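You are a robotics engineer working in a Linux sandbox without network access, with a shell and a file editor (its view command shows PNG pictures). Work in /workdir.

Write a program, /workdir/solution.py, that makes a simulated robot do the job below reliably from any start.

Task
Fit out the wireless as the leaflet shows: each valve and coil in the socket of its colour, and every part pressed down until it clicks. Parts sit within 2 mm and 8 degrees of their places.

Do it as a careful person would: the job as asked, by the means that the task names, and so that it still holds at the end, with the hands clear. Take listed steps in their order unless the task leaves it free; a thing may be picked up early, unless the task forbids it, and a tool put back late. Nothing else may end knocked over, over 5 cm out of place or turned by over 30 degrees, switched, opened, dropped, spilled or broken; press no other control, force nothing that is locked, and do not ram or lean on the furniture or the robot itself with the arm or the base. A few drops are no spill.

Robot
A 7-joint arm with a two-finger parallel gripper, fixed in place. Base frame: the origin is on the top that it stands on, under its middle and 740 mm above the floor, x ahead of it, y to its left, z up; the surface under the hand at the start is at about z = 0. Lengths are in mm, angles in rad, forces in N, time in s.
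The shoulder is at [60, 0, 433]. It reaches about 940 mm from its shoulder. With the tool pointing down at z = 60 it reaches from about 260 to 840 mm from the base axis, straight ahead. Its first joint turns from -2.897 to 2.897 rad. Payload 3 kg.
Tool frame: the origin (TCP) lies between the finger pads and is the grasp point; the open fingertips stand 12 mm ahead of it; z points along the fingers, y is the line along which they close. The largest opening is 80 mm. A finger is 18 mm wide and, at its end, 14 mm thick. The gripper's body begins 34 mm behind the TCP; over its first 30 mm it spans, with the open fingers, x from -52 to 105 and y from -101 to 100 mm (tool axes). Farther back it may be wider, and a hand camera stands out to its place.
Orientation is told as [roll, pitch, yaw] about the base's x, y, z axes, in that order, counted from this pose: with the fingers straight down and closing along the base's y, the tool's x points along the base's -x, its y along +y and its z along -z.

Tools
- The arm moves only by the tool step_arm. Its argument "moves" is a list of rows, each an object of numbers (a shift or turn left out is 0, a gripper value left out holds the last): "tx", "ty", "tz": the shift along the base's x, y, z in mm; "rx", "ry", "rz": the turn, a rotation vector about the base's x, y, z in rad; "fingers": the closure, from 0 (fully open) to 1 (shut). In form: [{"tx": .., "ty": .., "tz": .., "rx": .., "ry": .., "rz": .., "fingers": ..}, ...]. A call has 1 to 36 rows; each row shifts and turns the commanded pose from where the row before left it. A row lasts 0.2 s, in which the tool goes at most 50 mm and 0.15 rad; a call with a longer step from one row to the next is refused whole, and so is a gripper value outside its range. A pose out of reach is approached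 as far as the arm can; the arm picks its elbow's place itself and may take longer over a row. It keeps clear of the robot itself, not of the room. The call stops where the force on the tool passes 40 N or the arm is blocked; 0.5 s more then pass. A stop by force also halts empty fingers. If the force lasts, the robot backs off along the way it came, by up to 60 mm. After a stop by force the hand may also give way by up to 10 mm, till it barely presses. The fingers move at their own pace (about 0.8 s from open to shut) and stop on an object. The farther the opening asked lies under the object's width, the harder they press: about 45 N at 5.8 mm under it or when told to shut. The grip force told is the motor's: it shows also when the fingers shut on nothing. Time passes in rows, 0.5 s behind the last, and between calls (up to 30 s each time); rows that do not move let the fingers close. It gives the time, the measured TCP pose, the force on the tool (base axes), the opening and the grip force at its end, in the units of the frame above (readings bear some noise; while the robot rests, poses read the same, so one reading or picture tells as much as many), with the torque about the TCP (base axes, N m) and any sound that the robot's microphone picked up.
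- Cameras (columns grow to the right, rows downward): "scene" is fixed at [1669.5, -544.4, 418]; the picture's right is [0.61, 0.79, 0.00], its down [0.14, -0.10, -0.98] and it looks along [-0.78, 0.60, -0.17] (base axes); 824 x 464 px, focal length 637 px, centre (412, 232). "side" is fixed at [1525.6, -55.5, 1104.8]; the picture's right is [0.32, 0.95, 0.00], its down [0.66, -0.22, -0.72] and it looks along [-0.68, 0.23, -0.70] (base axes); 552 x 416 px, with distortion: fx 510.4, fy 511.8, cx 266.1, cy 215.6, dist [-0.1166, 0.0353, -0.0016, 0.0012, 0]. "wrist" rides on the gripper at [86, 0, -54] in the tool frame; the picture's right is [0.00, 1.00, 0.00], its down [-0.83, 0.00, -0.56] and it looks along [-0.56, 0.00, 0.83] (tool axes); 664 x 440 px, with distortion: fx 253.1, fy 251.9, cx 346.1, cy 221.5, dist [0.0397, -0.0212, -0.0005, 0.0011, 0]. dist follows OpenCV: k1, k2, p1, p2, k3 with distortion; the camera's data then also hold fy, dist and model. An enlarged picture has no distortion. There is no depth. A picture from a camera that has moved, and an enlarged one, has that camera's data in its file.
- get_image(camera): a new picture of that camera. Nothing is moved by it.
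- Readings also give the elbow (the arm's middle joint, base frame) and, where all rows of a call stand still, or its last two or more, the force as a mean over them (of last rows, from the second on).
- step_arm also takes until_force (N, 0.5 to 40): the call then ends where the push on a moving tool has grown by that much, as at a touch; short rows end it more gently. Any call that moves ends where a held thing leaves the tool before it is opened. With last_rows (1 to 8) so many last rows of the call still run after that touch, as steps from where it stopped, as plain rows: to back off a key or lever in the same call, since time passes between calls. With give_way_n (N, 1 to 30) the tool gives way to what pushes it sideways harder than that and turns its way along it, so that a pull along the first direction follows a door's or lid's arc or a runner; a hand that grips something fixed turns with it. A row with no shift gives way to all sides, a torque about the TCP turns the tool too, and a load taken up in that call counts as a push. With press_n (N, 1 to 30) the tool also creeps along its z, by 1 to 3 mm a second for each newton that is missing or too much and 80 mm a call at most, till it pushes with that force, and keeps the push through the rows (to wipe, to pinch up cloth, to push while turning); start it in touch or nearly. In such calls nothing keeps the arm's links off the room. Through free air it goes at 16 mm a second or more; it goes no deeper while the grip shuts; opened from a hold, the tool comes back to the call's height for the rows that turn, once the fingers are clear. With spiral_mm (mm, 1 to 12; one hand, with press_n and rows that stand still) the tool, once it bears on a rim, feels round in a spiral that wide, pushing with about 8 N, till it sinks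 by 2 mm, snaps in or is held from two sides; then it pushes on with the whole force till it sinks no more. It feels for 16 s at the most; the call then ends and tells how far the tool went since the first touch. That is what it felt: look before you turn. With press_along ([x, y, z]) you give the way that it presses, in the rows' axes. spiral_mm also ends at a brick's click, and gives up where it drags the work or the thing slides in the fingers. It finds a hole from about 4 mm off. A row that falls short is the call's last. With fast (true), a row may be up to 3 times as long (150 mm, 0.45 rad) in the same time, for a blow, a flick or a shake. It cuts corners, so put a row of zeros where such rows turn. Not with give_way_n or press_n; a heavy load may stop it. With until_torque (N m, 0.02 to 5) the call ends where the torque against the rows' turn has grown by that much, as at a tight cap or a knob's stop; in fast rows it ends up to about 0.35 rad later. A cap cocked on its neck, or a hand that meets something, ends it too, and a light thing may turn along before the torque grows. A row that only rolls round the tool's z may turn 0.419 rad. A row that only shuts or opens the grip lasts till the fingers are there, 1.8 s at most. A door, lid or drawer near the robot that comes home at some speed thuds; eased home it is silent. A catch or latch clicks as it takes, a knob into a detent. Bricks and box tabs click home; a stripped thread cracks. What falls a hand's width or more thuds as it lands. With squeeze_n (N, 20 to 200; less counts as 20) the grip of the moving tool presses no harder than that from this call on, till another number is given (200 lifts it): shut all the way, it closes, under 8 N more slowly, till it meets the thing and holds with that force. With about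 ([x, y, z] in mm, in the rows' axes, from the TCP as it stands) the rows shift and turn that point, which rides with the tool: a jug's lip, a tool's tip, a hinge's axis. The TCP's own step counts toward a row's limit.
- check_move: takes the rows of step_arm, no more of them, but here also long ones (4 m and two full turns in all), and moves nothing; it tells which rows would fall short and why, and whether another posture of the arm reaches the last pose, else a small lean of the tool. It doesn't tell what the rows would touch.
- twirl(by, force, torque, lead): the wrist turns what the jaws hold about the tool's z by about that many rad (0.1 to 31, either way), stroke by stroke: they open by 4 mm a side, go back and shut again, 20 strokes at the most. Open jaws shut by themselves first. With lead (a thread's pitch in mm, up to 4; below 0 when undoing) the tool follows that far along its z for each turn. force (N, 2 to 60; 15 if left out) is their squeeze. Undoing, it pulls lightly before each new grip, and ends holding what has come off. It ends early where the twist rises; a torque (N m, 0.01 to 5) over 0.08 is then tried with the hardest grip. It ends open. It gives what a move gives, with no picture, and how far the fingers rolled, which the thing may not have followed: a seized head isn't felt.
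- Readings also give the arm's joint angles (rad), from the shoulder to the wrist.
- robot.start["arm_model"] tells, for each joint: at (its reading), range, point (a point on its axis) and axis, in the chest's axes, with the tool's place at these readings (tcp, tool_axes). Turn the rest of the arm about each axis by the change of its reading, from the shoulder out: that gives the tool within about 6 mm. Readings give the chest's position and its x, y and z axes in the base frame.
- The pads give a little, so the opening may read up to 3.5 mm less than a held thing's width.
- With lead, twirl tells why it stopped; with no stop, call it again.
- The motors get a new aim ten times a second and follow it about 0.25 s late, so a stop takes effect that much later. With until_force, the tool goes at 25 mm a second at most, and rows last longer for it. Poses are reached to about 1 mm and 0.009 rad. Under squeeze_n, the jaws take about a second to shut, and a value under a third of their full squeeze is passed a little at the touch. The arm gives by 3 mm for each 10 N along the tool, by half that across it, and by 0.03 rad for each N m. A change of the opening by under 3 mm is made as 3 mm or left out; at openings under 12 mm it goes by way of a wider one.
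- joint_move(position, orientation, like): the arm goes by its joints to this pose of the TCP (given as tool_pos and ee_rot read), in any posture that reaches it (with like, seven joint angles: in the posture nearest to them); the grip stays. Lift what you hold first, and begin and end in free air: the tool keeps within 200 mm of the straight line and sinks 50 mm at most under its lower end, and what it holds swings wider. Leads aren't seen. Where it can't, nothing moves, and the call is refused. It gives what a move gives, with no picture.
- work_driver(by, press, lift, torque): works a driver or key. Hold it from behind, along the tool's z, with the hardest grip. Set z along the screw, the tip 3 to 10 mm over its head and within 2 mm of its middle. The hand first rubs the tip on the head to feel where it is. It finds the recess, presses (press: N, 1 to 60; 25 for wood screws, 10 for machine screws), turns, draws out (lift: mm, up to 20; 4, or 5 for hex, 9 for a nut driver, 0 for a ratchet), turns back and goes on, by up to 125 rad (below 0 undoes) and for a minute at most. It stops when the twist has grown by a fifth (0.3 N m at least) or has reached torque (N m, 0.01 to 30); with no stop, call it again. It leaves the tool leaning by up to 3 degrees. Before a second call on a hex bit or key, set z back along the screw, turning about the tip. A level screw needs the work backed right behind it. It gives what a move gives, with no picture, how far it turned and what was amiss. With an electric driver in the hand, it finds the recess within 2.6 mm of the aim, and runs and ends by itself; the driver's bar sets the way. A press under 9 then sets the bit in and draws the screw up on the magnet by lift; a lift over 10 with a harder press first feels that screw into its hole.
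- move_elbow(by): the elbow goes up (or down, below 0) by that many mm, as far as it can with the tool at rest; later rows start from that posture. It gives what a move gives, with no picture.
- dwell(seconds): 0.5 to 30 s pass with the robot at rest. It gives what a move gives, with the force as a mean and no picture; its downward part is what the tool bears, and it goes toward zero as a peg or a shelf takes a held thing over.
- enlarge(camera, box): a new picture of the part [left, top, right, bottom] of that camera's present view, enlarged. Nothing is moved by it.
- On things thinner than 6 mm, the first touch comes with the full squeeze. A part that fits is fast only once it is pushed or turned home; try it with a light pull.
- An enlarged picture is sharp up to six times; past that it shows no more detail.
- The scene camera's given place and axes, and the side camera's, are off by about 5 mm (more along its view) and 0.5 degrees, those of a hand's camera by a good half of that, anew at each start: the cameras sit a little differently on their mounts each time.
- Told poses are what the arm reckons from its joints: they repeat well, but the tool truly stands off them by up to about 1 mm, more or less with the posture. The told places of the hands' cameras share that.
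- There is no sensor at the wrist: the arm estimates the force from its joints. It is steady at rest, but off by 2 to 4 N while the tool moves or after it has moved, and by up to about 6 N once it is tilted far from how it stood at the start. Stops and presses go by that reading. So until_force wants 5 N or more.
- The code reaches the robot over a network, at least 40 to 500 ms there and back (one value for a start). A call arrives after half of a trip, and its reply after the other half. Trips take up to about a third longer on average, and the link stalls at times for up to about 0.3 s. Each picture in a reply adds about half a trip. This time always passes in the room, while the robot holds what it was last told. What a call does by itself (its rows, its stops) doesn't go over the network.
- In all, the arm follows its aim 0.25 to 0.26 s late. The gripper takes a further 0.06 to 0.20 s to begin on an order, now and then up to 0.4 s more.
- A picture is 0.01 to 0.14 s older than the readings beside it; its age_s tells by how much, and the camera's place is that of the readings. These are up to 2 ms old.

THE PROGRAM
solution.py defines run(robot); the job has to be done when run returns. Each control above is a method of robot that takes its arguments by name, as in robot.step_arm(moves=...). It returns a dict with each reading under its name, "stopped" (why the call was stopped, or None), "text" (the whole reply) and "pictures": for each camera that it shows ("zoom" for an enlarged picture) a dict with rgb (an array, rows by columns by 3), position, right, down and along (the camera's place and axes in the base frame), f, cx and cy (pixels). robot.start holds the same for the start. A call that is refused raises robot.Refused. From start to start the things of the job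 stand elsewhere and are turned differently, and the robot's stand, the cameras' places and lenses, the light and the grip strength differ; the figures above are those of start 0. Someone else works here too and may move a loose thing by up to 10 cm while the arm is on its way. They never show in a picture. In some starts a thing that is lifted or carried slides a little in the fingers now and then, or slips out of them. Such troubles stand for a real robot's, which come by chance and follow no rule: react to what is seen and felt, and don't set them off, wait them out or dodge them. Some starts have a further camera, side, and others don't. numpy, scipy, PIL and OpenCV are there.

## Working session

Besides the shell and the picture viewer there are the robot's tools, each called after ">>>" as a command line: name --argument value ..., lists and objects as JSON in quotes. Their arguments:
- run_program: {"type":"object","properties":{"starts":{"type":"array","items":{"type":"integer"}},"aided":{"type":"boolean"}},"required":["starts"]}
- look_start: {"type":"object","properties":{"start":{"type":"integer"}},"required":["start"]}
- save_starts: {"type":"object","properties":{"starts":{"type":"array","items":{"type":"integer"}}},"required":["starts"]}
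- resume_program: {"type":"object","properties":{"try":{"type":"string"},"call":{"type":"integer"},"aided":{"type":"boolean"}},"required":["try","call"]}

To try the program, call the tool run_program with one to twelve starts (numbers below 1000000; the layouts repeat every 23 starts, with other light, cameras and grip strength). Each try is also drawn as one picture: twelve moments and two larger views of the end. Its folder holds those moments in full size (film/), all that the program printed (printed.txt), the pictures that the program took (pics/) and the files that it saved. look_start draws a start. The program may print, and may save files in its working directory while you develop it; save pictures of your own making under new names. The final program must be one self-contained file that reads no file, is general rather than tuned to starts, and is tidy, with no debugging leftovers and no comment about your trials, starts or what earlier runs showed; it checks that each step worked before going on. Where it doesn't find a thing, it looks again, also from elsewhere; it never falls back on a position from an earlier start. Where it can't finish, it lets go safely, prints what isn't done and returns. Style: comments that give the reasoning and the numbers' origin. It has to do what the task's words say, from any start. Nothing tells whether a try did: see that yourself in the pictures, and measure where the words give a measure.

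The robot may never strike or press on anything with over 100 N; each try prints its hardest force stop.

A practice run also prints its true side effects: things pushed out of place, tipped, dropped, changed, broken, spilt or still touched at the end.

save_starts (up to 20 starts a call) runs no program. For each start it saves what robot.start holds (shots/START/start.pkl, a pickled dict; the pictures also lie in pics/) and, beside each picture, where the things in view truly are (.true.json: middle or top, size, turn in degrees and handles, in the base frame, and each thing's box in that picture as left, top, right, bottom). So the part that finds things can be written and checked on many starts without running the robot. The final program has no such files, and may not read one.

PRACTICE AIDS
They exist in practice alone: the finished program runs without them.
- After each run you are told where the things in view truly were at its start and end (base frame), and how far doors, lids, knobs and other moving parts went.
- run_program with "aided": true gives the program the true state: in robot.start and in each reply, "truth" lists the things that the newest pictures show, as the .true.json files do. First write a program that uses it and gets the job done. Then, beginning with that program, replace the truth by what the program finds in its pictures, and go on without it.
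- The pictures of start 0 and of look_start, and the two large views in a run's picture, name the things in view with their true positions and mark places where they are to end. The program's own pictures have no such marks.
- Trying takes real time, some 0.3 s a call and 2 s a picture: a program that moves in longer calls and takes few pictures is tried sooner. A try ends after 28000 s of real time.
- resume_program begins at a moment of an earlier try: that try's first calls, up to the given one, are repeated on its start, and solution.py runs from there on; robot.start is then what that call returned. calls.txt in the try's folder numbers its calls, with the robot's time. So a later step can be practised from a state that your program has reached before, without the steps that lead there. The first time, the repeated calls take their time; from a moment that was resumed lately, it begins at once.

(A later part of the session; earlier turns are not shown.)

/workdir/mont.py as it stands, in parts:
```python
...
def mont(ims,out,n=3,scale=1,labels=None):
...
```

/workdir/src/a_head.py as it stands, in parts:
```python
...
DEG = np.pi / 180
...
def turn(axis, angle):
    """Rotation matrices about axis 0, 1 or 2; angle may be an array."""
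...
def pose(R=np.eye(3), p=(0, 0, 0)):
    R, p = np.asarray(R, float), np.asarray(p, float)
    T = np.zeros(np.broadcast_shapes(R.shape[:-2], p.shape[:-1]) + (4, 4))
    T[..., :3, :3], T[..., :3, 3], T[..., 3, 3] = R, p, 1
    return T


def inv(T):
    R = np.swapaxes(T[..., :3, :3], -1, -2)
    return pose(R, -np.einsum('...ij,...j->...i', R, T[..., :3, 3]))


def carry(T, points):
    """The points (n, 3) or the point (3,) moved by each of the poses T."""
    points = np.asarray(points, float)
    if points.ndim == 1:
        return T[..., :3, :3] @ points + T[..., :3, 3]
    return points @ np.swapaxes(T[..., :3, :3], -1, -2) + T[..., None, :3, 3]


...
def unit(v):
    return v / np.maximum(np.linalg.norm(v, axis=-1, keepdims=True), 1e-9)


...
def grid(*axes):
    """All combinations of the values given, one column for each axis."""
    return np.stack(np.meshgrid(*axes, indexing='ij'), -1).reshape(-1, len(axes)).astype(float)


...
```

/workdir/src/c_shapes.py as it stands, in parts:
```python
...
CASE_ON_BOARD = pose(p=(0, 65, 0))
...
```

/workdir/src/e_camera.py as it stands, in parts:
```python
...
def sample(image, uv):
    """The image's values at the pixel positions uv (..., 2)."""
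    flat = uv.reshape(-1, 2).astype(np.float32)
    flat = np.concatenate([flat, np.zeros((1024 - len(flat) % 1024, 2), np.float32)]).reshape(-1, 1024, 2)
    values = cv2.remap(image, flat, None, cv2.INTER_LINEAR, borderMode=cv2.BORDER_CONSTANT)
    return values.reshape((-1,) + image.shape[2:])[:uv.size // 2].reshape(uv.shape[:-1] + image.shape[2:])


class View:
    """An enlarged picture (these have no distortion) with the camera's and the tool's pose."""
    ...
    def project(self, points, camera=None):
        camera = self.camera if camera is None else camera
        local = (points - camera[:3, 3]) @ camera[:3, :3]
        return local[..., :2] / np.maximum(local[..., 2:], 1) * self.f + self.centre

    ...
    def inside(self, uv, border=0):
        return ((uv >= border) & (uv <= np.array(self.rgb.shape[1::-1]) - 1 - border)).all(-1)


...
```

```bash
cd /workdir && cat src/d_motion.py src/e_camera.py collect.py
```

```text
# --------------------------------------------------------------------------
# Moving
# --------------------------------------------------------------------------

class Setback(Exception):
    """A step didn't work; the job goes on from a fresh look."""


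class Dropped(Setback):
    """The part has left the fingers."""


FULL_OPENING = 80.0
ARM_MARGIN = 12.0


class Arm:
    """The robot's calls, with the commanded pose and what the hand holds kept track of."""

    def __init__(self, robot):
        self.robot = robot
        self.sounds = []
        self.held = None          # the name of the part in the fingers
        self.in_hand = None       # its pose in the tool frame
        self.grip_width = None
        self.note(robot.start)
        self.aim = self.tool

    def note(self, reply):
        self.reply = reply
        self.tool = pose(Rotation.from_euler('xyz', reply['ee_rot']).as_matrix() @ FINGERS_DOWN, reply['tool_pos'])
        self.q = np.array(reply['joint angles'], float)
        self.force = np.array(reply['wrist_force'], float)
        self.opening = reply['gripper_width']
        if reply.get('heard'):
            self.sounds.append(str(reply['heard']))

    def check_hold(self):
        """The fingers are told to shut, so they close further as soon as the part has gone."""
        if self.held and self.opening < min(0.6 * self.grip_width, self.grip_width - 3):
            name, self.held = self.held, None
            raise Dropped(f'the {name} left the fingers')

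    def line(self, T, step=30.0, **options):
        """Go straight to T at step mm a row; tell whether the call was stopped on the way."""
        shift, twist = difference(self.aim, T)
        count = int(max(1, np.ceil(np.linalg.norm(shift) / step), np.ceil(np.linalg.norm(twist) / 0.1)))
        count = min(count, 36)
        row = dict(zip(('tx', 'ty', 'tz', 'rx', 'ry', 'rz'), (np.r_[shift, twist] / count).tolist()))
        start = self.aim
        self.note(self.robot.step_arm(moves=[row] * count, **options))
        stopped = bool(self.reply['stopped'])
        self.aim = T
        if stopped:
            # A touch leaves the commanded pose on the line, as far along as the tool got.
            part = (self.tool[:3, 3] - start[:3, 3]) @ shift / max(shift @ shift, 1e-9)
            self.aim = pose(Rotation.from_rotvec(np.clip(part, 0, 1) * twist).as_matrix() @ start[:3, :3],
                            start[:3, 3] + part * shift)
        if np.linalg.norm(self.aim[:3, 3] - self.tool[:3, 3]) > 4 and np.linalg.norm(self.force) < 6:
            self.aim, stopped = self.tool, True      # the rows fell short
        self.check_hold()
        return stopped

    def fingers(self, opening, **options):
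        self.note(self.robot.step_arm(moves=[{'fingers': float(np.clip(1 - opening / FULL_OPENING, 0, 1))}], **options))

    def moving_points(self, body=HAND_COARSE):
        """The hand with what it holds, in the tool frame."""
        load = [carry(self.in_hand, SHAPES[self.held].hull)] if self.held else []
        return np.concatenate([body, finger_points(self.opening)[::3]] + load)

    def route(self, world, goal):
        """Postures that lead to the goal clear of everything, or None.

        The joints go evenly from here to there, corrected so that the tool keeps to a low arch:
        what it carries stays over the table and has not far to fall.
        """
        points = self.moving_points()
        load = carry(self.in_hand, SHAPES[self.held].hull[::8]) if self.held else NO_PINS

        def gaps(q):
            return np.minimum(world.gap(links(q)[-1], points), world.arm_gap(q, load))

        def arch(a, b, lift):
            t = np.linspace(0, 1, int(np.abs(b - a).max() / 0.7) + 2 + (lift > 0) * 2)[:, None]
            q = a + t * (b - a)
            ends = links(np.stack([a, b]))[-1][:, :3, 3]
            want = ends[0] + t * (ends[1] - ends[0]) + lift * np.sqrt(np.sin(np.pi * t).clip(0)) * UP
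            # Go round the robot's own column rather than past it.
            out = want[:, :2] - SHOULDER[:2]
            least = min(380, np.linalg.norm(ends[:, :2] - SHOULDER[:2], axis=1).min())
            want[:, :2] = SHOULDER[:2] + unit(out) * np.maximum(np.linalg.norm(out, axis=1, keepdims=True), least)
            for _ in range(15):
                J = jacobian(q)[:, :3] * np.sqrt(np.clip(np.minimum(q - JOINT_LOW, JOINT_HIGH - q), 0, 0.5))[:, None]
                error = (want - links(q)[-1][:, :3, 3]) / 1000
                move = (np.swapaxes(J, 1, 2) @ np.linalg.solve(J @ np.swapaxes(J, 1, 2) + 2e-3 * np.eye(3),
                                                               error[..., None]))[..., 0]
                move *= np.sqrt(np.clip(np.minimum(q - JOINT_LOW, JOINT_HIGH - q), 0, 0.5))
                q[1:-1] = np.clip(q + move.clip(-0.15, 0.15), JOINT_LOW + 0.1, JOINT_HIGH - 0.1)[1:-1]
            return q

        def clear(path):
            fine = np.concatenate([np.linspace(a, b, int(np.abs(b - a).max() / 0.05) + 3)[:-1]
                                   for a, b in zip(path, path[1:])] + [path[-1:]])
            gap = gaps(fine)
            # The ends may be nearer to things than the 20 mm that is kept on the way.
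            return (gap > min(20, gap[0] - 1, gap[-1] - 1)).all() and np.abs(np.diff(path, axis=0)).max() < 1.1

        for lift in (0, 50, 110, 180, 260):
            path = arch(self.q, goal, lift)
            if clear(path):
                return path
        draw = np.random.default_rng(0)
        for _ in range(60):
            via = np.clip((self.q + goal) / 2 + draw.normal(0, 0.6, 7), JOINT_LOW + 0.2, JOINT_HIGH - 0.2)
            if gaps(via[None])[0] > 30:
                path = np.concatenate([arch(self.q, via, 40), arch(via, goal, 40)[1:]])
                if clear(path):
                    return path
        return None

    def travel(self, world, goal):
        """Go through free air to the posture goal."""
        path = self.route(world, goal)
        if path is None:
            raise Setback('no free way for the arm')
        for q in path[1:]:
            T = links(q)[-1]
            try:
                self.note(self.robot.joint_move(
                    position=T[:3, 3].tolist(), like=q.tolist(),
                    orientation=Rotation.from_matrix(T[:3, :3] @ FINGERS_DOWN).as_euler('xyz').tolist()))
            except self.robot.Refused as refusal:
                raise Setback(f'a move was refused ({refusal})') from None
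            arrived = np.linalg.norm(T[:3, 3] - self.tool[:3, 3]) < 5
            self.aim = T if arrived else self.tool
            self.check_hold()
            if not arrived:
                raise Setback(f'a move was stopped ({self.reply["stopped"]})')

    def best_posture(self, world, T, costs=0.0, margin=ARM_MARGIN):
        """The index of the handiest of the tool poses T and a posture for it, or None."""
        q, which = postures(T)
        cost = np.broadcast_to(costs, len(T))[which] + 0.25 * np.linalg.norm(q - self.q, axis=1)
        keep = np.argsort(cost)[:4000]
        q, which, cost = q[keep], which[keep], cost[keep] + awkwardness(q[keep])
        order = np.argsort(cost)[:np.isfinite(cost).sum()]
        for batch in np.array_split(order, len(order) // 100 + 1):
            free = batch[world.arm_gap(q[batch]) > margin] if len(batch) else batch
            if len(free):
                return which[free[0]], q[free[0]]
        return None


# --------------------------------------------------------------------------
# The wrist camera
# --------------------------------------------------------------------------

def camera_pose(picture):
    axes = np.stack([picture['right'], picture['down'], picture['along']], 1)
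    return pose(Rotation.from_matrix(axes).as_matrix(), picture['position'])


def sample(image, uv):
    """The image's values at the pixel positions uv (..., 2)."""
    flat = uv.reshape(-1, 2).astype(np.float32)
    flat = np.concatenate([flat, np.zeros((1024 - len(flat) % 1024, 2), np.float32)]).reshape(-1, 1024, 2)
    values = cv2.remap(image, flat, None, cv2.INTER_LINEAR, borderMode=cv2.BORDER_CONSTANT)
    return values.reshape((-1,) + image.shape[2:])[:uv.size // 2].reshape(uv.shape[:-1] + image.shape[2:])


class View:
    """An enlarged picture (these have no distortion) with the camera's and the tool's pose."""

    def __init__(self, picture, told_mount, correction, opening):
        self.rgb = np.asarray(picture['rgb'], np.float32)
        self.f, self.centre = picture['f'], np.array([picture['cx'], picture['cy']])
        self.told = camera_pose(picture)
        self.camera = self.told @ correction
        self.tool = self.told @ inv(told_mount)
        self.opening = opening

    @property
    def eye(self):
        return self.camera[:3, 3]

    def project(self, points, camera=None):
        camera = self.camera if camera is None else camera
        local = (points - camera[:3, 3]) @ camera[:3, :3]
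        return local[..., :2] / np.maximum(local[..., 2:], 1) * self.f + self.centre

    def rays(self, uv):
        return unit(np.concatenate([(uv - self.centre) / self.f, np.ones(uv.shape[:-1] + (1,))], -1)
                    @ self.camera[:3, :3].T)

    def on_level(self, uv, z):
        rays = self.rays(uv)
        return self.eye + rays * (z - self.eye[2]) / np.minimum(rays[..., 2:], -1e-3)

    def inside(self, uv, border=0):
        return ((uv >= border) & (uv <= np.array(self.rgb.shape[1::-1]) - 1 - border)).all(-1)


class Camera:
    """Aims the wrist camera and takes its pictures."""

    def __init__(self, arm):
        self.arm = arm
        self.lens = arm.robot.start['pictures']['wrist']
        self.told_mount = inv(arm.tool) @ camera_pose(self.lens)
        self.correction = np.eye(4)

    @property
    def mount(self):
        return self.told_mount @ self.correction

    def shoot(self, points=None):
        """A picture that is enlarged as far as it still shows the points; without points, the whole view."""
        size = np.array(self.lens['rgb'].shape[1::-1], float)
        middle, half = size / 2, size / 2 - 4
        if points is not None:
            local = carry(inv(self.arm.tool @ self.mount), points)
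            uv = local[:, :2] / np.maximum(local[:, 2:], 1) * self.lens['f'] + [self.lens['cx'], self.lens['cy']]
            half = half * np.clip((np.ptp(uv, axis=0) / size).max(), 1 / 6, 1)
            middle = np.clip((uv.min(0) + uv.max(0)) / 2, half + 2, size - half - 2)
        reply = self.arm.robot.enlarge(camera='wrist', box=np.r_[middle - half, middle + half].tolist())
        if reply.get('heard'):
            self.arm.sounds.append(str(reply['heard']))
        return View(reply['pictures']['zoom'], self.told_mount, self.correction, self.arm.opening)

    def aim(self, world, target, directions, distances, costs=0.0, side=None):
        """Bring the camera to face the target from one of the directions; the cheapest is preferred.

        With side given, the picture's long side is laid along it.
        """
        which, distance, roll = grid(range(len(directions)), distances, np.arange(0, 360, 15) * DEG).T
        back = unit(np.asarray(directions, float))[which.astype(int)]
        eyes = pose(frame_along(-back) @ turn(2, roll), target + back * distance[:, None])
        tools = eyes @ inv(self.mount)
        cost = np.broadcast_to(costs, len(directions))[which.astype(int)] + np.abs(distance - distances[0]) / 100
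        if side is not None:
            cost = cost + 4 * (1 - np.abs(eyes[:, :3, 0] @ side))
        free = world.gap(tools, self.arm.moving_points()) > 30
        best = self.arm.best_posture(world, tools[free], cost[free], margin=25) if free.any() else None
        if best is None:
            raise Setback('no place to look from')
        self.arm.travel(world, best[1])


def from_above(azimuth, lean):
    """Unit vectors that lean by so much from the vertical, toward these azimuths."""
    azimuth, lean = np.broadcast_arrays(azimuth, lean)
    return np.stack([np.cos(azimuth) * np.sin(lean), np.sin(azimuth) * np.sin(lean), np.cos(lean)], -1)


def spot_case(view):
    """The case's rough pose from a wide view, or None: four coloured sockets in their pattern on a dark panel."""
    log = np.log(cv2.GaussianBlur(view.rgb, (0, 0), 1) + 8)
    r, g, b = np.moveaxis(log, -1, 0)
    # Thresholds in log ratios, about halfway between each socket's colour and grey (or bare wood, for gold).
    masks = {'red': r - np.maximum(g, b) > 0.45, 'green': g - np.maximum(r, b) > 0.15,
             'blue': b - np.maximum(r, g) > 0.12, 'gold': (g - b > 0.4) & (r - g < 0.5)}
    _, _, stats, centres = cv2.connectedComponentsWithStats((masks['blue'] | masks['green']).astype(np.uint8))
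    seeds = view.on_level(centres[1:][stats[1:, 4] > 60], SOCKET_TOP) * [1, 1, 0]
    seeds = seeds[np.linalg.norm(seeds, axis=1) < 1100]
    if not len(seeds):
        return None
    panel = grid(spaced(-125, 125, 12), (-68, 0, 68), [PANEL_TOP])
    discs = {colour: np.concatenate([ring(k, SOCKET_TOP, 10) for k in (13, 17)]) + [x, y, 0]
             for x, y, _, colour in SOCKETS.values() if colour in masks}

    def scores(T):
        seen = [sample(masks[c].astype(np.float32), view.project(carry(T, p))).mean(-1) for c, p in discs.items()]
        light = np.mean([sample(log.max(-1), view.project(carry(T, p))).mean(-1) for p in discs.values()], 0)
        dark = (sample(log.max(-1), view.project(carry(T, panel))) < light[:, None] - 0.4).mean(-1)
        return np.mean(seen + [dark], 0)

    index, yaw = grid(range(len(seeds)), np.arange(0, 360, 3) * DEG).T
    T = np.concatenate([pose(turn(2, yaw), seeds[index.astype(int)]) @ pose(p=(-SOCKETS[n][0], -SOCKETS[n][1], 0))
                        for n in ('blue coil', 'green coil')])
    x = grid(*[spaced(-8, 8, 2)] * 2, [0], [0], [0], spaced(-4, 4, 1) * DEG)
    T = T[scores(T).argmax()] @ small_motion(x)
    score = scores(T)
    return T[score.argmax()] if score.max() > 0.8 else None


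def socket_pixel(view, case, name):
    """Where the middle of a free socket's top is in the picture, from its holes; None if it doesn't show."""
    x, y, radius, _ = SOCKETS[name]
    cell, reach = 0.25, 12
    span = spaced(-radius - 3 - reach, radius + 3 + reach, cell)
    uv = view.project(carry(case, grid(span + x, span + y, [SOCKET_TOP]))).reshape(len(span), len(span), 2)
    flat = np.log(sample(view.rgb.max(-1), uv) + 15)
    skip = int(reach / cell)
    xy = grid(span[skip:-skip], span[skip:-skip]).reshape(len(span) - 2 * skip, -1, 2)
    holes = np.clip((np.linalg.norm(xy[:, :, None] - SHAPES[name].pins[:, :2], axis=-1).min(-1) - 2.15) / 0.7 + 0.5, 0, 1)
    disc = np.linalg.norm(xy, axis=-1) < radius
    rough = cv2.matchTemplate(flat, (holes * disc).astype(np.float32), cv2.TM_CCOEFF_NORMED)
    inner = int((radius + 3 - 12.5) / cell)
    exact = cv2.matchTemplate(flat[inner:-inner, inner:-inner], holes[inner:-inner, inner:-inner].astype(np.float32),
                              cv2.TM_CCOEFF_NORMED)
    # The disc tells the place to a few mm, since its side shows too; the holes then tell it exactly.
    near = np.linalg.norm(np.indices(rough.shape).T - np.unravel_index(rough.argmax(), rough.shape), axis=-1).T
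    i, j = np.unravel_index(np.where(near < 5 / cell, exact, -1)[1:-1, 1:-1].argmax(), np.subtract(exact.shape, 2))
    patch = exact[i:i + 3, j:j + 3]
    if patch[1, 1] < 0.7 or patch[1, 1] < patch.max():
        return None
    fine = [(v[0] - v[2]) / (2 * (v[0] - 2 * v[1] + v[2])) for v in (patch[:, 1], patch[1])]
    return view.project(carry(case, np.r_[(np.array([i, j]) + 1 + fine) * cell - reach + [x, y], SOCKET_TOP]))


def fit_case(views, case, correction=None):
    """The case's pose from its free sockets, and the camera's mounting error unless that is given.

    Also returns how many sockets were used.
    """
    seen = [(k, np.array(SEATS[name], float), socket_pixel(view, case, name))
            for k, view in enumerate(views) for name in SOCKETS]
    seen = [s for s in seen if s[2] is not None]

    def unpack(x):
        return (case @ pose(turn(2, x[3]), x[:3]), small_motion(x[4:10]) if correction is None else correction)

    def misfit(x):
        T, fix = unpack(x)
        slips = x[10:].reshape(-1, 3)
        pixels = [views[k].project(carry(T, p) + slips[k], views[k].told @ fix) - uv for k, p, uv in seen]
        # Spreads: 0.2 px for a socket, 0.3 mm for the arm's reckoning in each posture, 1 mm for the table's
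        # height, and the 3 mm and 0.3 degrees by which the hand's camera is said to be off.
        return np.r_[np.ravel(pixels) / 0.2, x[10:] / 0.3, x[2], x[[0, 1, 3]] / 100, x[4:7] / 3, x[7:10] / (0.3 * DEG)]

    x = least_squares(misfit, np.zeros(10 + 3 * len(views)), loss='soft_l1', f_scale=2, x_scale='jac').x
    good = (np.abs(misfit(x)[:2 * len(seen)]).reshape(-1, 2).max(1) < 6).sum() if seen else 0
    return unpack(x) + (good,)

import pickle,time
def run(robot):
    t0=time.time()
    arm=Arm(robot); cam=Camera(arm); log={'views':[],'tags':[]}
    def keep(v,tag):
        log['views'].append(dict(v.__dict__,rgb=v.rgb.astype(np.uint8),q=arm.q)); log['tags'].append(tag); return v
    far=pose(p=(5000,0,0)); empty=World(far,far)
    case=None
    a0=np.arctan2(arm.tool[1,3],arm.tool[0,3])
    for az in (a0,a0+0.8,a0-0.8,a0+1.6,a0-1.6):
        T=pose(turn(2,az)@turn(1,20*DEG)@FINGERS_DOWN,[450*np.cos(az),450*np.sin(az),420])
        arm.travel(empty,arm.best_posture(empty,T[None])[1])
        case=spot_case(keep(cam.shoot(),'scan'))
        if case is not None: break
    print('case',case[:3,3],np.arctan2(case[1,0],case[0,0])/DEG)
    world=World(case@inv(CASE_ON_BOARD),case)
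    views=[]
    mid=carry(case,(0,0,SOCKET_TOP)); corners=carry(case,grid((-135,140),(-75,75),[SOCKET_TOP]))
    back=np.arctan2(-mid[1],-mid[0])
    for az,lean in ((0,5),(0,40),(90,35),(-90,35)):
        az_,l_=grid(back+(az+np.array([0,-20,20]))*DEG,np.array([lean,lean*.7])*DEG).T
        cam.aim(world,mid,from_above(az_,l_),(270,320),np.arange(6)*.1)
        views.append(keep(cam.shoot(corners),'cal'))
    case,cam.correction,n=fit_case(views,case)
    print('case',case[:3,3],np.arctan2(case[1,0],case[0,0])/DEG,n,difference(np.eye(4),cam.correction))
    world=World(case@inv(CASE_ON_BOARD),case)
    for x,y in ((-190,-20),(-190,-200),(170,-200),(190,-20)):
        c=carry(world.board,(x,y,20))
        az_,l_=grid(np.arange(0,360,45)*DEG,np.array([3,12,24,36])*DEG).T
        cam.aim(world,c,from_above(az_,l_),(420,380),l_*3,side=case[:3,0])
        keep(cam.shoot(carry(world.board,grid((x-330,x+330),(y-220,y+220),[20]))),'survey')
    r=robot.get_image(camera='scene')
    log.update(case=case,correction=cam.correction,told_mount=cam.told_mount,truth=robot.start.get('truth',[])+r.get('truth',[]),lens={k:v for k,v in cam.lens.items() if k!='rgb'})
    pickle.dump(log,open('log.pkl','wb'))
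    print('real',time.time()-t0,'cpu',time.process_time())
```

>>> run_program --starts '[12,13,14,15,17,18,19,20,21,22]' --aided true

```text
start 12: the program ran to its end; ended at 37 s after 23 calls; force stops 0; side effects: none; picture: runs/009_start12/film.png
truly, at the start (base frame, mm): grey radio valve middle [538.0, 77.0, 19.0], turned -87.0 degrees; gold radio valve middle [525.0, 14.0, 19.0], turned -2.0 degrees; red radio valve middle [626.0, 279.0, 60.0], turned 45.0 degrees; green tuning coil middle [618.0, 160.0, 23.0], turned -91.0 degrees; blue tuning coil middle [685.0, 301.0, 29.0], turned -158.0 degrees; frame aerial middle [653.0, 442.0, 22.0], turned -129.0 degrees; screening can middle [293.0, 28.0, 36.0], turned 123.0 degrees; tuning knob middle [247.0, 136.0, 24.0], turned -41.0 degrees; beige work board middle [438.0, 240.0, 12.0], turned 45.0 degrees
truly, at the end (base frame, mm): grey radio valve middle [538.0, 77.0, 19.0], turned -87.0 degrees; gold radio valve middle [525.0, 14.0, 19.0], turned -2.0 degrees; red radio valve middle [626.0, 279.0, 60.0], turned 45.0 degrees; green tuning coil middle [618.0, 160.0, 23.0], turned -91.0 degrees; blue tuning coil middle [685.0, 301.0, 29.0], turned -158.0 degrees; frame aerial middle [653.0, 442.0, 22.0], turned -129.0 degrees; screening can middle [293.0, 28.0, 36.0], turned 123.0 degrees; tuning knob middle [247.0, 136.0, 24.0], turned -41.0 degrees; wireless case middle [392.0, 286.0, 46.0], turned 45.0 degrees; beige work board middle [438.0, 240.0, 12.0], turned 45.0 degrees
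case [389.33880449 280.58155777   0.        ] 44.0
case [3.92094343e+02 2.85480037e+02 2.01948873e-01] 44.880369013680266 24 (array([-0.53708822, -2.23573998, -0.32117695]), array([-0.00574688,  0.00451909,  0.00187383]))
real 48.179556369781494 cpu 2.619127954

start 13: the program ran to its end; ended at 37 s after 25 calls; force stops 0; side effects: none; picture: runs/009_start13/film.png
truly, at the start (base frame, mm): grey radio valve middle [465.0, -30.0, 26.0], turned 154.0 degrees; gold radio valve middle [731.0, 23.0, 19.0], turned -65.0 degrees; red radio valve middle [654.0, 249.0, 29.0], turned -141.0 degrees; green tuning coil middle [573.0, 228.0, 37.0], turned -135.0 degrees; blue tuning coil middle [558.0, 25.0, 19.0], turned -22.0 degrees; frame aerial middle [671.0, 388.0, 16.0], turned 35.0 degrees; screening can middle [285.0, -44.0, 36.0], turned 88.0 degrees; tuning knob middle [246.0, 82.0, 24.0], turned 47.0 degrees; wireless case middle [392.0, 216.0, 46.0], turned 45.0 degrees; beige work board middle [438.0, 170.0, 12.0], turned 45.0 degrees
truly, at the end (base frame, mm): grey radio valve middle [465.0, -30.0, 26.0], turned 154.0 degrees; gold radio valve middle [731.0, 23.0, 19.0], turned -65.0 degrees; red radio valve middle [654.0, 249.0, 29.0], turned -141.0 degrees; green tuning coil middle [573.0, 228.0, 37.0], turned -135.0 degrees; blue tuning coil middle [558.0, 25.0, 19.0], turned -22.0 degrees; frame aerial middle [671.0, 388.0, 16.0], turned 35.0 degrees; screening can middle [285.0, -44.0, 36.0], turned 88.0 degrees; tuning knob middle [246.0, 82.0, 24.0], turned 47.0 degrees; wireless case middle [392.0, 216.0, 46.0], turned 45.0 degrees; beige work board middle [438.0, 170.0, 12.0], turned 45.0 degrees
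case [395.8906469  205.88827548   0.        ] 43.0
case [3.92365715e+02 2.15145416e+02 7.01395206e-02] 44.81507060082707 20 (array([ 3.93197511, -1.50659195, -3.2101377 ]), array([-0.00101379,  0.00438143, -0.00363996]))
real 45.636568784713745 cpu 2.514549703

start 14: the program ran to its end; ended at 31 s after 25 calls; force stops 0; side effects: none; picture: runs/009_start14/film.png
truly, at the start (base frame, mm): grey radio valve middle [432.0, -108.0, 26.0], turned -22.0 degrees; gold radio valve middle [762.0, 301.0, 29.0], turned 177.0 degrees; red radio valve middle [729.0, 255.0, 29.0], turned -146.0 degrees; green tuning coil middle [688.0, -95.0, 19.0], turned -50.0 degrees; blue tuning coil middle [698.0, 84.0, 23.0], turned 10.0 degrees; frame aerial middle [724.0, 359.0, 25.0], turned -78.0 degrees; screening can middle [368.0, 32.0, 36.0], turned 127.0 degrees; tuning knob middle [297.0, -38.0, 24.0], turned -161.0 degrees
truly, at the end (base frame, mm): grey radio valve middle [432.0, -108.0, 26.0], turned -22.0 degrees; gold radio valve middle [762.0, 301.0, 29.0], turned 177.0 degrees; red radio valve middle [729.0, 255.0, 29.0], turned -146.0 degrees; green tuning coil middle [688.0, -95.0, 19.0], turned -50.0 degrees; blue tuning coil middle [698.0, 84.0, 23.0], turned 10.0 degrees; frame aerial middle [724.0, 359.0, 25.0], turned -78.0 degrees; screening can middle [368.0, 32.0, 36.0], turned 127.0 degrees; tuning knob middle [297.0, -38.0, 24.0], turned -161.0 degrees; wireless case middle [463.0, 216.0, 46.0], turned 45.0 degrees; beige work board middle [509.0, 170.0, 12.0], turned 45.0 degrees; wireless leaflet middle [584.0, 619.0, 133.0], turned 45.0 degrees
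case [454.40359538 205.4441348    0.        ] 45.99999999999999
case [ 4.58306126e+02  2.16172588e+02 -1.06395875e-03] 47.8321948541385 1 (array([ 0.0132183 , -0.00308144, -0.00357663]), array([ 2.82889962e-06,  1.33674612e-05, -1.06207122e-06]))
real 41.233548402786255 cpu 2.743811632

start 15: the program ran to its end; ended at 28 s after 25 calls; force stops 0; side effects: none; picture: runs/009_start15/film.png
truly, at the start (base frame, mm): grey radio valve middle [254.0, 261.0, 26.0], turned -91.0 degrees; gold radio valve middle [287.0, 623.0, 29.0], turned 178.0 degrees; red radio valve middle [246.0, 714.0, 29.0], turned 102.0 degrees; green tuning coil middle [331.0, 509.0, 19.0], turned -49.0 degrees; blue tuning coil middle [415.0, 485.0, 19.0], turned 47.0 degrees; frame aerial middle [186.0, 783.0, 18.0], turned -131.0 degrees; screening can middle [177.0, 274.0, 36.0], turned -167.0 degrees; tuning knob middle [45.0, 245.0, 24.0], turned 90.0 degrees; beige work board middle [140.0, 480.0, 12.0], turned 90.0 degrees; wireless case middle [75.0, 480.0, 46.0], turned 90.0 degrees
truly, at the end (base frame, mm): grey radio valve middle [254.0, 261.0, 26.0], turned -91.0 degrees; gold radio valve middle [287.0, 623.0, 29.0], turned 178.0 degrees; red radio valve middle [246.0, 714.0, 29.0], turned 102.0 degrees; green tuning coil middle [331.0, 509.0, 19.0], turned -49.0 degrees; blue tuning coil middle [415.0, 485.0, 19.0], turned 47.0 degrees; frame aerial middle [186.0, 783.0, 18.0], turned -131.0 degrees; screening can middle [177.0, 274.0, 36.0], turned -167.0 degrees; tuning knob middle [45.0, 245.0, 24.0], turned 90.0 degrees; wireless case middle [75.0, 480.0, 46.0], turned 90.0 degrees; beige work board middle [140.0, 480.0, 12.0], turned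 90.0 degrees
case [ 73.85498275 474.80694429   0.        ] 90.0
case [ 7.58711224e+01  4.80316592e+02 -2.35686392e-02] 89.96577396308399 24 (array([-1.62134177,  2.68181029,  4.07382118]), array([0.00250232, 0.0013088 , 0.00313229]))
real 43.81039237976074 cpu 2.633897991

start 17: the program ran to its end; ended at 38 s after 26 calls; force stops 0; side effects: none; picture: runs/009_start17/film.png
truly, at the start (base frame, mm): grey radio valve middle [386.0, 66.0, 50.0], turned -102.0 degrees; gold radio valve middle [418.0, 9.0, 19.0], turned -37.0 degrees; red radio valve middle [691.0, 111.0, 29.0], turned 170.0 degrees; green tuning coil middle [229.0, 54.0, 29.0], turned 108.0 degrees; blue tuning coil middle [606.0, 12.0, 21.0], turned -63.0 degrees; frame aerial middle [780.0, 162.0, 18.0], turned 143.0 degrees; screening can middle [248.0, 165.0, 36.0], turned 82.0 degrees; tuning knob middle [245.0, 305.0, 24.0], turned 0.0 degrees
truly, at the end (base frame, mm): grey radio valve middle [386.0, 66.0, 50.0], turned -102.0 degrees; gold radio valve middle [418.0, 9.0, 19.0], turned -37.0 degrees; red radio valve middle [691.0, 111.0, 29.0], turned 170.0 degrees; green tuning coil middle [229.0, 54.0, 29.0], turned 108.0 degrees; blue tuning coil middle [606.0, 12.0, 21.0], turned -63.0 degrees; frame aerial middle [780.0, 162.0, 18.0], turned 143.0 degrees; screening can middle [248.0, 165.0, 36.0], turned 82.0 degrees; tuning knob middle [245.0, 305.0, 24.0], turned 0.0 degrees; wireless case middle [480.0, 275.0, 46.0], turned 0.0 degrees; beige work board middle [480.0, 210.0, 12.0], turned 0.0 degrees; wireless leaflet middle [817.0, 489.0, 133.0], turned 0.0 degrees
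case [475.7956616  273.74226878   0.        ] -1.0
case [480.51739663 275.72385468   0.66021698] -0.030014827651387514 23 (array([ 0.18466258,  0.19782637, -4.76322136]), array([ 0.00074912, -0.00254304,  0.00157914]))
real 36.36798453330994 cpu 2.650014249

start 18: the program ran to its end; ended at 30 s after 25 calls; force stops 0; side effects: none; picture: runs/009_start18/film.png
truly, at the start (base frame, mm): grey radio valve middle [516.0, -102.0, 16.0], turned -177.0 degrees; gold radio valve middle [551.0, 74.0, 29.0], turned 138.0 degrees; red radio valve middle [633.0, 274.0, 29.0], turned 64.0 degrees; green tuning coil middle [358.0, -69.0, 29.0], turned -148.0 degrees; blue tuning coil middle [709.0, 237.0, 29.0], turned -57.0 degrees; frame aerial middle [654.0, 373.0, 22.0], turned -128.0 degrees; screening can middle [273.0, 32.0, 36.0], turned -157.0 degrees; tuning knob middle [267.0, -70.0, 24.0], turned -140.0 degrees; beige work board middle [438.0, 170.0, 12.0], turned 45.0 degrees; wireless case middle [392.0, 216.0, 46.0], turned 45.0 degrees
truly, at the end (base frame, mm): grey radio valve middle [516.0, -102.0, 16.0], turned -177.0 degrees; gold radio valve middle [551.0, 74.0, 29.0], turned 138.0 degrees; red radio valve middle [633.0, 274.0, 29.0], turned 64.0 degrees; green tuning coil middle [358.0, -69.0, 29.0], turned -148.0 degrees; blue tuning coil middle [709.0, 237.0, 29.0], turned -57.0 degrees; frame aerial middle [654.0, 373.0, 22.0], turned -128.0 degrees; screening can middle [273.0, 32.0, 36.0], turned -157.0 degrees; tuning knob middle [267.0, -70.0, 24.0], turned -140.0 degrees; wireless case middle [392.0, 216.0, 46.0], turned 45.0 degrees; beige work board middle [438.0, 170.0, 12.0], turned 45.0 degrees
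case [388.14434703 214.67421043   0.        ] 44.0
case [ 3.92282135e+02  2.16044320e+02 -3.06329111e-01] 44.988595177219075 24 (array([ 1.33728843, -0.64787526,  2.38701969]), array([-0.00186389,  0.00096073, -0.00147731]))
real 37.36311388015747 cpu 2.500989996

start 19: the program ran to its end; ended at 34 s after 25 calls; force stops 0; side effects: none; picture: runs/009_start19/film.png
truly, at the start (base frame, mm): grey radio valve middle [514.0, -47.0, 26.0], turned -8.0 degrees; gold radio valve middle [573.0, 7.0, 29.0], turned 98.0 degrees; red radio valve middle [671.0, 265.0, 29.0], turned 90.0 degrees; green tuning coil middle [378.0, -78.0, 29.0], turned -179.0 degrees; blue tuning coil middle [767.0, 238.0, 29.0], turned 0.0 degrees; frame aerial middle [735.0, 353.0, 25.0], turned -84.0 degrees; screening can middle [315.0, -7.0, 36.0], turned 81.0 degrees; tuning knob middle [334.0, 76.0, 24.0], turned 33.0 degrees; wireless case middle [463.0, 216.0, 46.0], turned 45.0 degrees; beige work board middle [509.0, 170.0, 12.0], turned 45.0 degrees; wireless leaflet middle [584.0, 619.0, 133.0], turned 45.0 degrees
truly, at the end (base frame, mm): grey radio valve middle [514.0, -47.0, 26.0], turned -8.0 degrees; gold radio valve middle [573.0, 7.0, 29.0], turned 98.0 degrees; red radio valve middle [671.0, 265.0, 29.0], turned 90.0 degrees; green tuning coil middle [378.0, -78.0, 29.0], turned -179.0 degrees; blue tuning coil middle [767.0, 238.0, 29.0], turned 0.0 degrees; frame aerial middle [735.0, 353.0, 25.0], turned -84.0 degrees; screening can middle [315.0, -7.0, 36.0], turned 81.0 degrees; tuning knob middle [334.0, 76.0, 24.0], turned 33.0 degrees; wireless case middle [463.0, 216.0, 46.0], turned 45.0 degrees; beige work board middle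 [509.0, 170.0, 12.0], turned 45.0 degrees; wireless leaflet middle [584.0, 619.0, 133.0], turned 45.0 degrees
case [461.75884268 212.77646773   0.        ] 45.0
case [4.62981363e+02 2.15521035e+02 1.24857740e-02] 45.144487006606354 24 (array([-1.72937596, -0.38042246,  1.858586  ]), array([ 0.00458857, -0.00026988,  0.00186699]))
real 37.92410182952881 cpu 2.774868735

start 20: the program ran to its end; ended at 34 s after 25 calls; force stops 0; side effects: none; picture: runs/009_start20/film.png
truly, at the start (base frame, mm): grey radio valve middle [425.0, -329.0, 20.0], turned -124.0 degrees; gold radio valve middle [610.0, -295.0, 29.0], turned 100.0 degrees; red radio valve middle [757.0, -228.0, 29.0], turned -177.0 degrees; green tuning coil middle [355.0, -186.0, 29.0], turned 75.0 degrees; blue tuning coil middle [340.0, -377.0, 19.0], turned -112.0 degrees; frame aerial middle [748.0, -145.0, 29.0], turned -83.0 degrees; screening can middle [249.0, -178.0, 36.0], turned -18.0 degrees; tuning knob middle [245.0, -45.0, 24.0], turned 0.0 degrees; wireless case middle [480.0, -75.0, 46.0], turned 0.0 degrees; beige work board middle [480.0, -140.0, 12.0], turned 0.0 degrees
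truly, at the end (base frame, mm): grey radio valve middle [425.0, -329.0, 20.0], turned -124.0 degrees; gold radio valve middle [610.0, -295.0, 29.0], turned 100.0 degrees; red radio valve middle [757.0, -228.0, 29.0], turned -177.0 degrees; green tuning coil middle [355.0, -186.0, 29.0], turned 75.0 degrees; blue tuning coil middle [340.0, -377.0, 19.0], turned -112.0 degrees; frame aerial middle [748.0, -145.0, 29.0], turned -83.0 degrees; screening can middle [249.0, -178.0, 36.0], turned -18.0 degrees; tuning knob middle [245.0, -45.0, 24.0], turned 0.0 degrees; wireless case middle [480.0, -75.0, 46.0], turned 0.0 degrees; beige work board middle [480.0, -140.0, 12.0], turned 0.0 degrees
case [471.64940894 -77.36370916   0.        ] -1.0
case [ 4.79495622e+02 -7.52355312e+01 -3.72161815e-01] 0.02975588109090816 24 (array([0.69288664, 1.19065745, 2.81865251]), array([-0.00194561,  0.00146507,  0.00102319]))
real 40.80035972595215 cpu 2.591309624

start 21: the program ran to its end; ended at 26 s after 25 calls; force stops 0; side effects: none; picture: runs/009_start21/film.png
truly, at the start (base frame, mm): grey radio valve middle [438.0, 480.0, 16.0], turned -154.0 degrees; gold radio valve middle [434.0, 542.0, 21.0], turned 72.0 degrees; red radio valve middle [299.0, 633.0, 29.0], turned 98.0 degrees; green tuning coil middle [446.0, 352.0, 19.0], turned -119.0 degrees; blue tuning coil middle [439.0, 419.0, 19.0], turned 31.0 degrees; frame aerial middle [259.0, 731.0, 23.0], turned 36.0 degrees; screening can middle [280.0, 141.0, 36.0], turned 60.0 degrees; tuning knob middle [226.0, 237.0, 24.0], turned -104.0 degrees; wireless case middle [175.0, 430.0, 46.0], turned 90.0 degrees; beige work board middle [240.0, 430.0, 12.0], turned 90.0 degrees
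truly, at the end (base frame, mm): grey radio valve middle [438.0, 480.0, 16.0], turned -154.0 degrees; gold radio valve middle [434.0, 542.0, 21.0], turned 72.0 degrees; red radio valve middle [299.0, 633.0, 29.0], turned 98.0 degrees; green tuning coil middle [446.0, 352.0, 19.0], turned -119.0 degrees; blue tuning coil middle [439.0, 419.0, 19.0], turned 31.0 degrees; frame aerial middle [259.0, 731.0, 23.0], turned 36.0 degrees; screening can middle [280.0, 141.0, 36.0], turned 60.0 degrees; tuning knob middle [226.0, 237.0, 24.0], turned -104.0 degrees; wireless case middle [175.0, 430.0, 46.0], turned 90.0 degrees; beige work board middle [240.0, 430.0, 12.0], turned 90.0 degrees
case [174.73358742 424.82413116   0.        ] 89.0
case [ 1.74166203e+02  4.30141670e+02 -9.62211888e-02] 89.95134001498499 24 (array([ 0.49135187, -1.34471355,  0.0553343 ]), array([-0.00378724, -0.00222519,  0.00334883]))
real 36.47765612602234 cpu 2.505772234

start 22: the program ran to its end; ended at 25 s after 25 calls; force stops 0; side effects: none; picture: runs/009_start22/film.png
truly, at the start (base frame, mm): grey radio valve middle [114.0, 318.0, 17.0], turned 102.0 degrees; gold radio valve middle [121.0, 395.0, 22.0], turned -99.0 degrees; red radio valve middle [273.0, 267.0, 29.0], turned -8.0 degrees; green tuning coil middle [141.0, 618.0, 28.0], turned -166.0 degrees; blue tuning coil middle [255.0, 531.0, 29.0], turned -29.0 degrees; frame aerial middle [290.0, 175.0, 86.0], turned -90.0 degrees; screening can middle [266.0, 685.0, 36.0], turned -87.0 degrees; tuning knob middle [347.0, 654.0, 24.0], turned 75.0 degrees; wireless case middle [375.0, 420.0, 46.0], turned -90.0 degrees; beige work board middle [310.0, 420.0, 12.0], turned -90.0 degrees
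truly, at the end (base frame, mm): grey radio valve middle [114.0, 318.0, 17.0], turned 102.0 degrees; gold radio valve middle [121.0, 395.0, 22.0], turned -99.0 degrees; red radio valve middle [273.0, 267.0, 29.0], turned -8.0 degrees; green tuning coil middle [141.0, 618.0, 28.0], turned -166.0 degrees; blue tuning coil middle [255.0, 531.0, 29.0], turned -29.0 degrees; frame aerial middle [290.0, 175.0, 86.0], turned -90.0 degrees; screening can middle [266.0, 685.0, 36.0], turned -87.0 degrees; tuning knob middle [347.0, 654.0, 24.0], turned 75.0 degrees; wireless case middle [375.0, 420.0, 46.0], turned -90.0 degrees; beige work board middle [310.0, 420.0, 12.0], turned -90.0 degrees; wireless leaflet middle [575.0, 50.0, 133.0], turned -90.0 degrees
case [373.05820533 421.86656478   0.        ] -91.00000000000001
case [ 3.75082171e+02  4.20379058e+02 -2.04042110e-01] -89.84400590564428 24 (array([-0.42487273,  0.23306201, -3.49555784]), array([0.00274641, 0.00170485, 0.00234631]))
real 35.297874450683594 cpu 2.498455842
```

```bash
cd /workdir && cat mont.py list.py && ls runs
```

```text
import sys,pickle,numpy as np
from PIL import Image, ImageDraw
def mont(ims,out,n=3,scale=1,labels=None):
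    ims=[Image.fromarray(np.asarray(i)) if not isinstance(i,Image.Image) else i for i in ims]
    w=max(i.width for i in ims);h=max(i.height for i in ims)
    M=Image.new('RGB',(w*n,h*((len(ims)+n-1)//n)))
    for k,i in enumerate(ims):
        M.paste(i,((k%n)*w,(k//n)*h))
        if labels: ImageDraw.Draw(M).text(((k%n)*w+3,(k//n)*h+3),str(labels[k]),fill=(255,255,0))
    if scale!=1: M=M.resize((int(M.width*scale),int(M.height*scale)),Image.LANCZOS)
    M.save(out)
if __name__=='__main__':
    L=pickle.load(open(sys.argv[1]+'/log.pkl','rb'))
    idx=eval(sys.argv[2]); n=int(sys.argv[3]) if len(sys.argv)>3 else 3
    mont([L[i]['rgb'] for i in idx],sys.argv[4] if len(sys.argv)>4 else '/workdir/pics/a.png',n,labels=[f"{i} {L[i]['name']}" for i in idx])
import json,glob,pickle
for s in range(23):
    T={}
    for f in glob.glob(f'shots/{s}/pics/*.true.json'):
        for t in json.load(open(f))['things']: T[t['name']]=t
    d=pickle.load(open(f'shots/{s}/start.pkl','rb'))
    print('start',s,d['tool_pos'],d['chest position'],list(d['pictures']), d['pictures']['wrist']['f'], d['pictures']['wrist']['rgb'].shape)
    for n,t in sorted(T.items()): print('   ',n,[int(x) for x in t['centre']],[int(x) for x in t['size']],t['yaw'],t['tilt'])
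003_start0
004_start0
005_start0
006_start2
007_start1
007_start16
008_start0
008_start10
008_start11
008_start2
008_start3
008_start4
008_start5
008_start6
008_start7
008_start8
008_start9
009_start12
009_start13
009_start14
009_start15
009_start17
009_start18
009_start19
009_start20
009_start21
009_start22
```

```bash
cd /workdir
cat > data.py <<'EOF'
import glob,pickle,json,numpy as np
src=''.join(open(f).read() for f in sorted(glob.glob('/workdir/src/[a-z]_*.py')))
open('/tmp/lib_all.py','w').write(src)
exec(compile(src,'/tmp/lib_all.py','exec'))
from mont import mont
NAMES={'grey radio valve':'grey valve','gold radio valve':'gold valve','red radio valve':'red valve','green tuning coil':'green coil','blue tuning coil':'blue coil','frame aerial':'aerial','screening can':'can','tuning knob':'knob','wireless case':'case','beige work board':'board','wireless leaflet':'leaflet'}
def mkview(d):
    v=View.__new__(View); v.__dict__.update(d); v.rgb=np.asarray(v.rgb,np.float32); return v
def truth(s):
    T={}
    for f in glob.glob(f'/workdir/shots/{s%23}/pics/*.true.json'):
        for t in json.load(open(f))['things']: T[NAMES.get(t['name'],t['name'])]=t
    return T
def load(s):
    f=sorted(glob.glob(f'/workdir/runs/00[789]_start{s}/log.pkl'))[-1]
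    L=pickle.load(open(f,'rb'))
    L['views']=[mkview(d) for d in L['views']]
    L['T']=truth(s)
    for t in L['truth']: L['T'][NAMES.get(t['name'],t['name'])]=t
    L['by']=lambda *tags:[v for v,t in zip(L['views'],L['tags']) if t in tags]
    return L
EOF
python -c "
from data import *
for s in (0,10):
    L=load(s); mont([v.rgb.astype(np.uint8) for v in L['by']('survey')],f'pics/s{s}.png',2); print([ (v.rgb.shape,v.f) for v in L['views']]); print(L['T']['can'])
"
```

```text
[((441, 664, 3), 237.4), ((441, 664, 3), 418.8), ((441, 664, 3), 412.2), ((441, 664, 3), 608.2), ((441, 664, 3), 418.1), ((441, 664, 3), 418.8), ((441, 664, 3), 315.7), ((441, 664, 3), 414.1), ((441, 664, 3), 416.8)]
{'name': 'screening can', 'centre': [263.0, 282.0, 36.0], 'size': [51.0, 51.0, 93.0], 'yaw': 33.0, 'tilt': 90, 'foot_top_z': [4.0, 68.0]}
[((441, 664, 3), 237.4), ((441, 664, 3), 395.8), ((441, 664, 3), 412.7), ((441, 664, 3), 407.1), ((441, 664, 3), 485.3), ((441, 664, 3), 418.8), ((441, 664, 3), 420.1), ((441, 664, 3), 421.4), ((441, 664, 3), 417.1)]
{'name': 'screening can', 'centre': [194.0, -238.0, 35.0], 'size': [51.0, 51.0, 93.0], 'yaw': 80.0, 'tilt': 90, 'foot_top_z': [5.0, 66.0]}
```

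View /workdir/pics/s0.png

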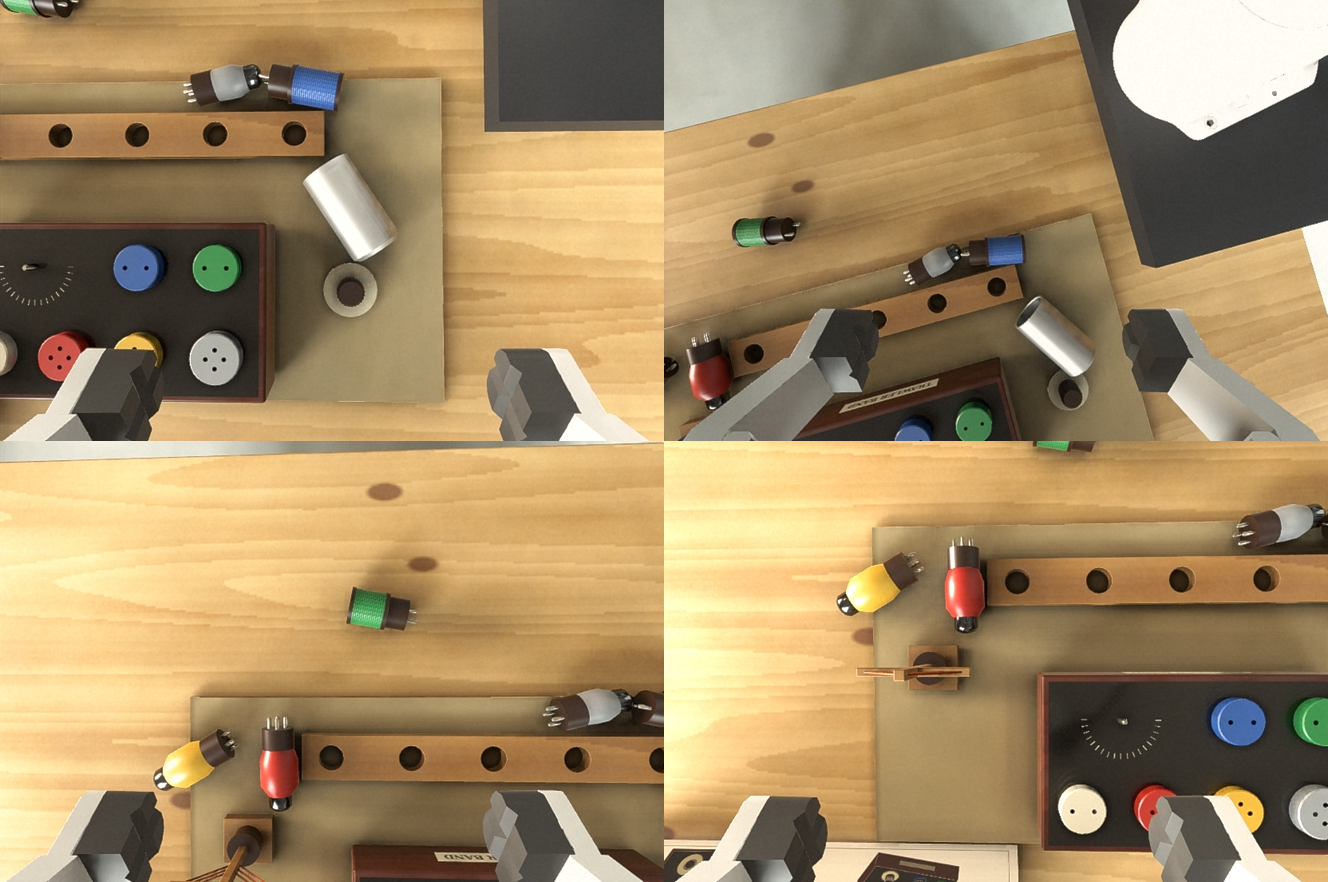

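View /workdir/pics/s10.png

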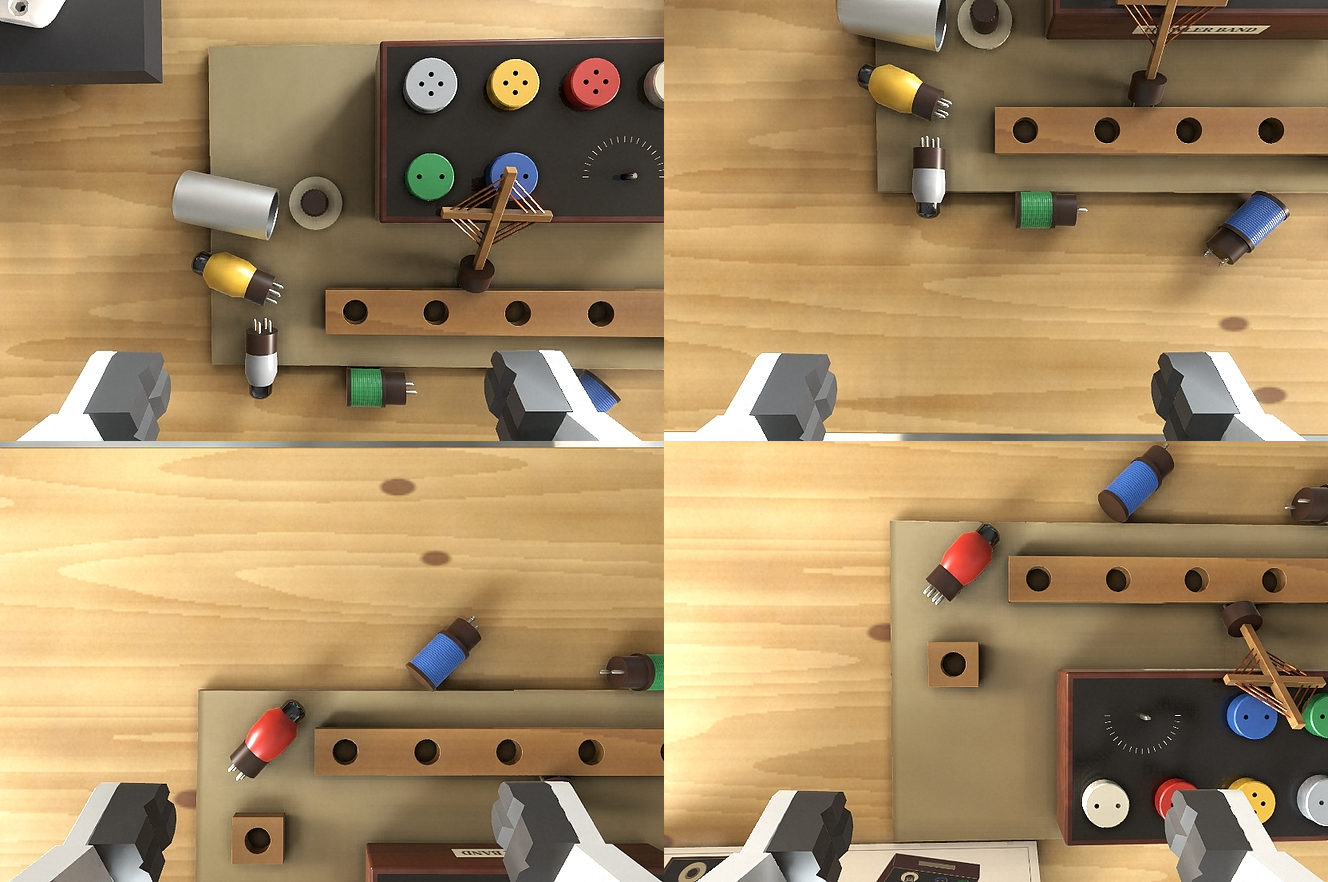

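```bash
cd /workdir && python -c "
from data import *
ims=[]
for s in range(23):
    L=load(s)
    case=L['case']
    if s in (5,14):
        t=L['T']['case']; case=pose(turn(2,t['yaw']*DEG),t['centre'][:2]+[0])
    board=case@inv(CASE_ON_BOARD)
    xs=np.arange(-400,400,2.0); ys=np.arange(140,-340,-2.0)
    P=carry(board,grid(xs,ys,[28])).reshape(len(xs),len(ys),3).transpose(1,0,2)
    best=np.full(P.shape[:2],-1.0); out=np.zeros(P.shape,np.uint8)
    for v in L['by']('survey'):
        uv=v.project(P); w=unit(v.eye-P)[...,2]*v.inside(uv)*(1-0.5*(uv[...,1]>330))
        m=w>best; out[m]=sample(v.rgb,uv)[m]; best=np.maximum(best,w)
    ims.append(out)
mont(ims,'pics/a.png',4,labels=range(23))
"
```

```text
(no output)
```

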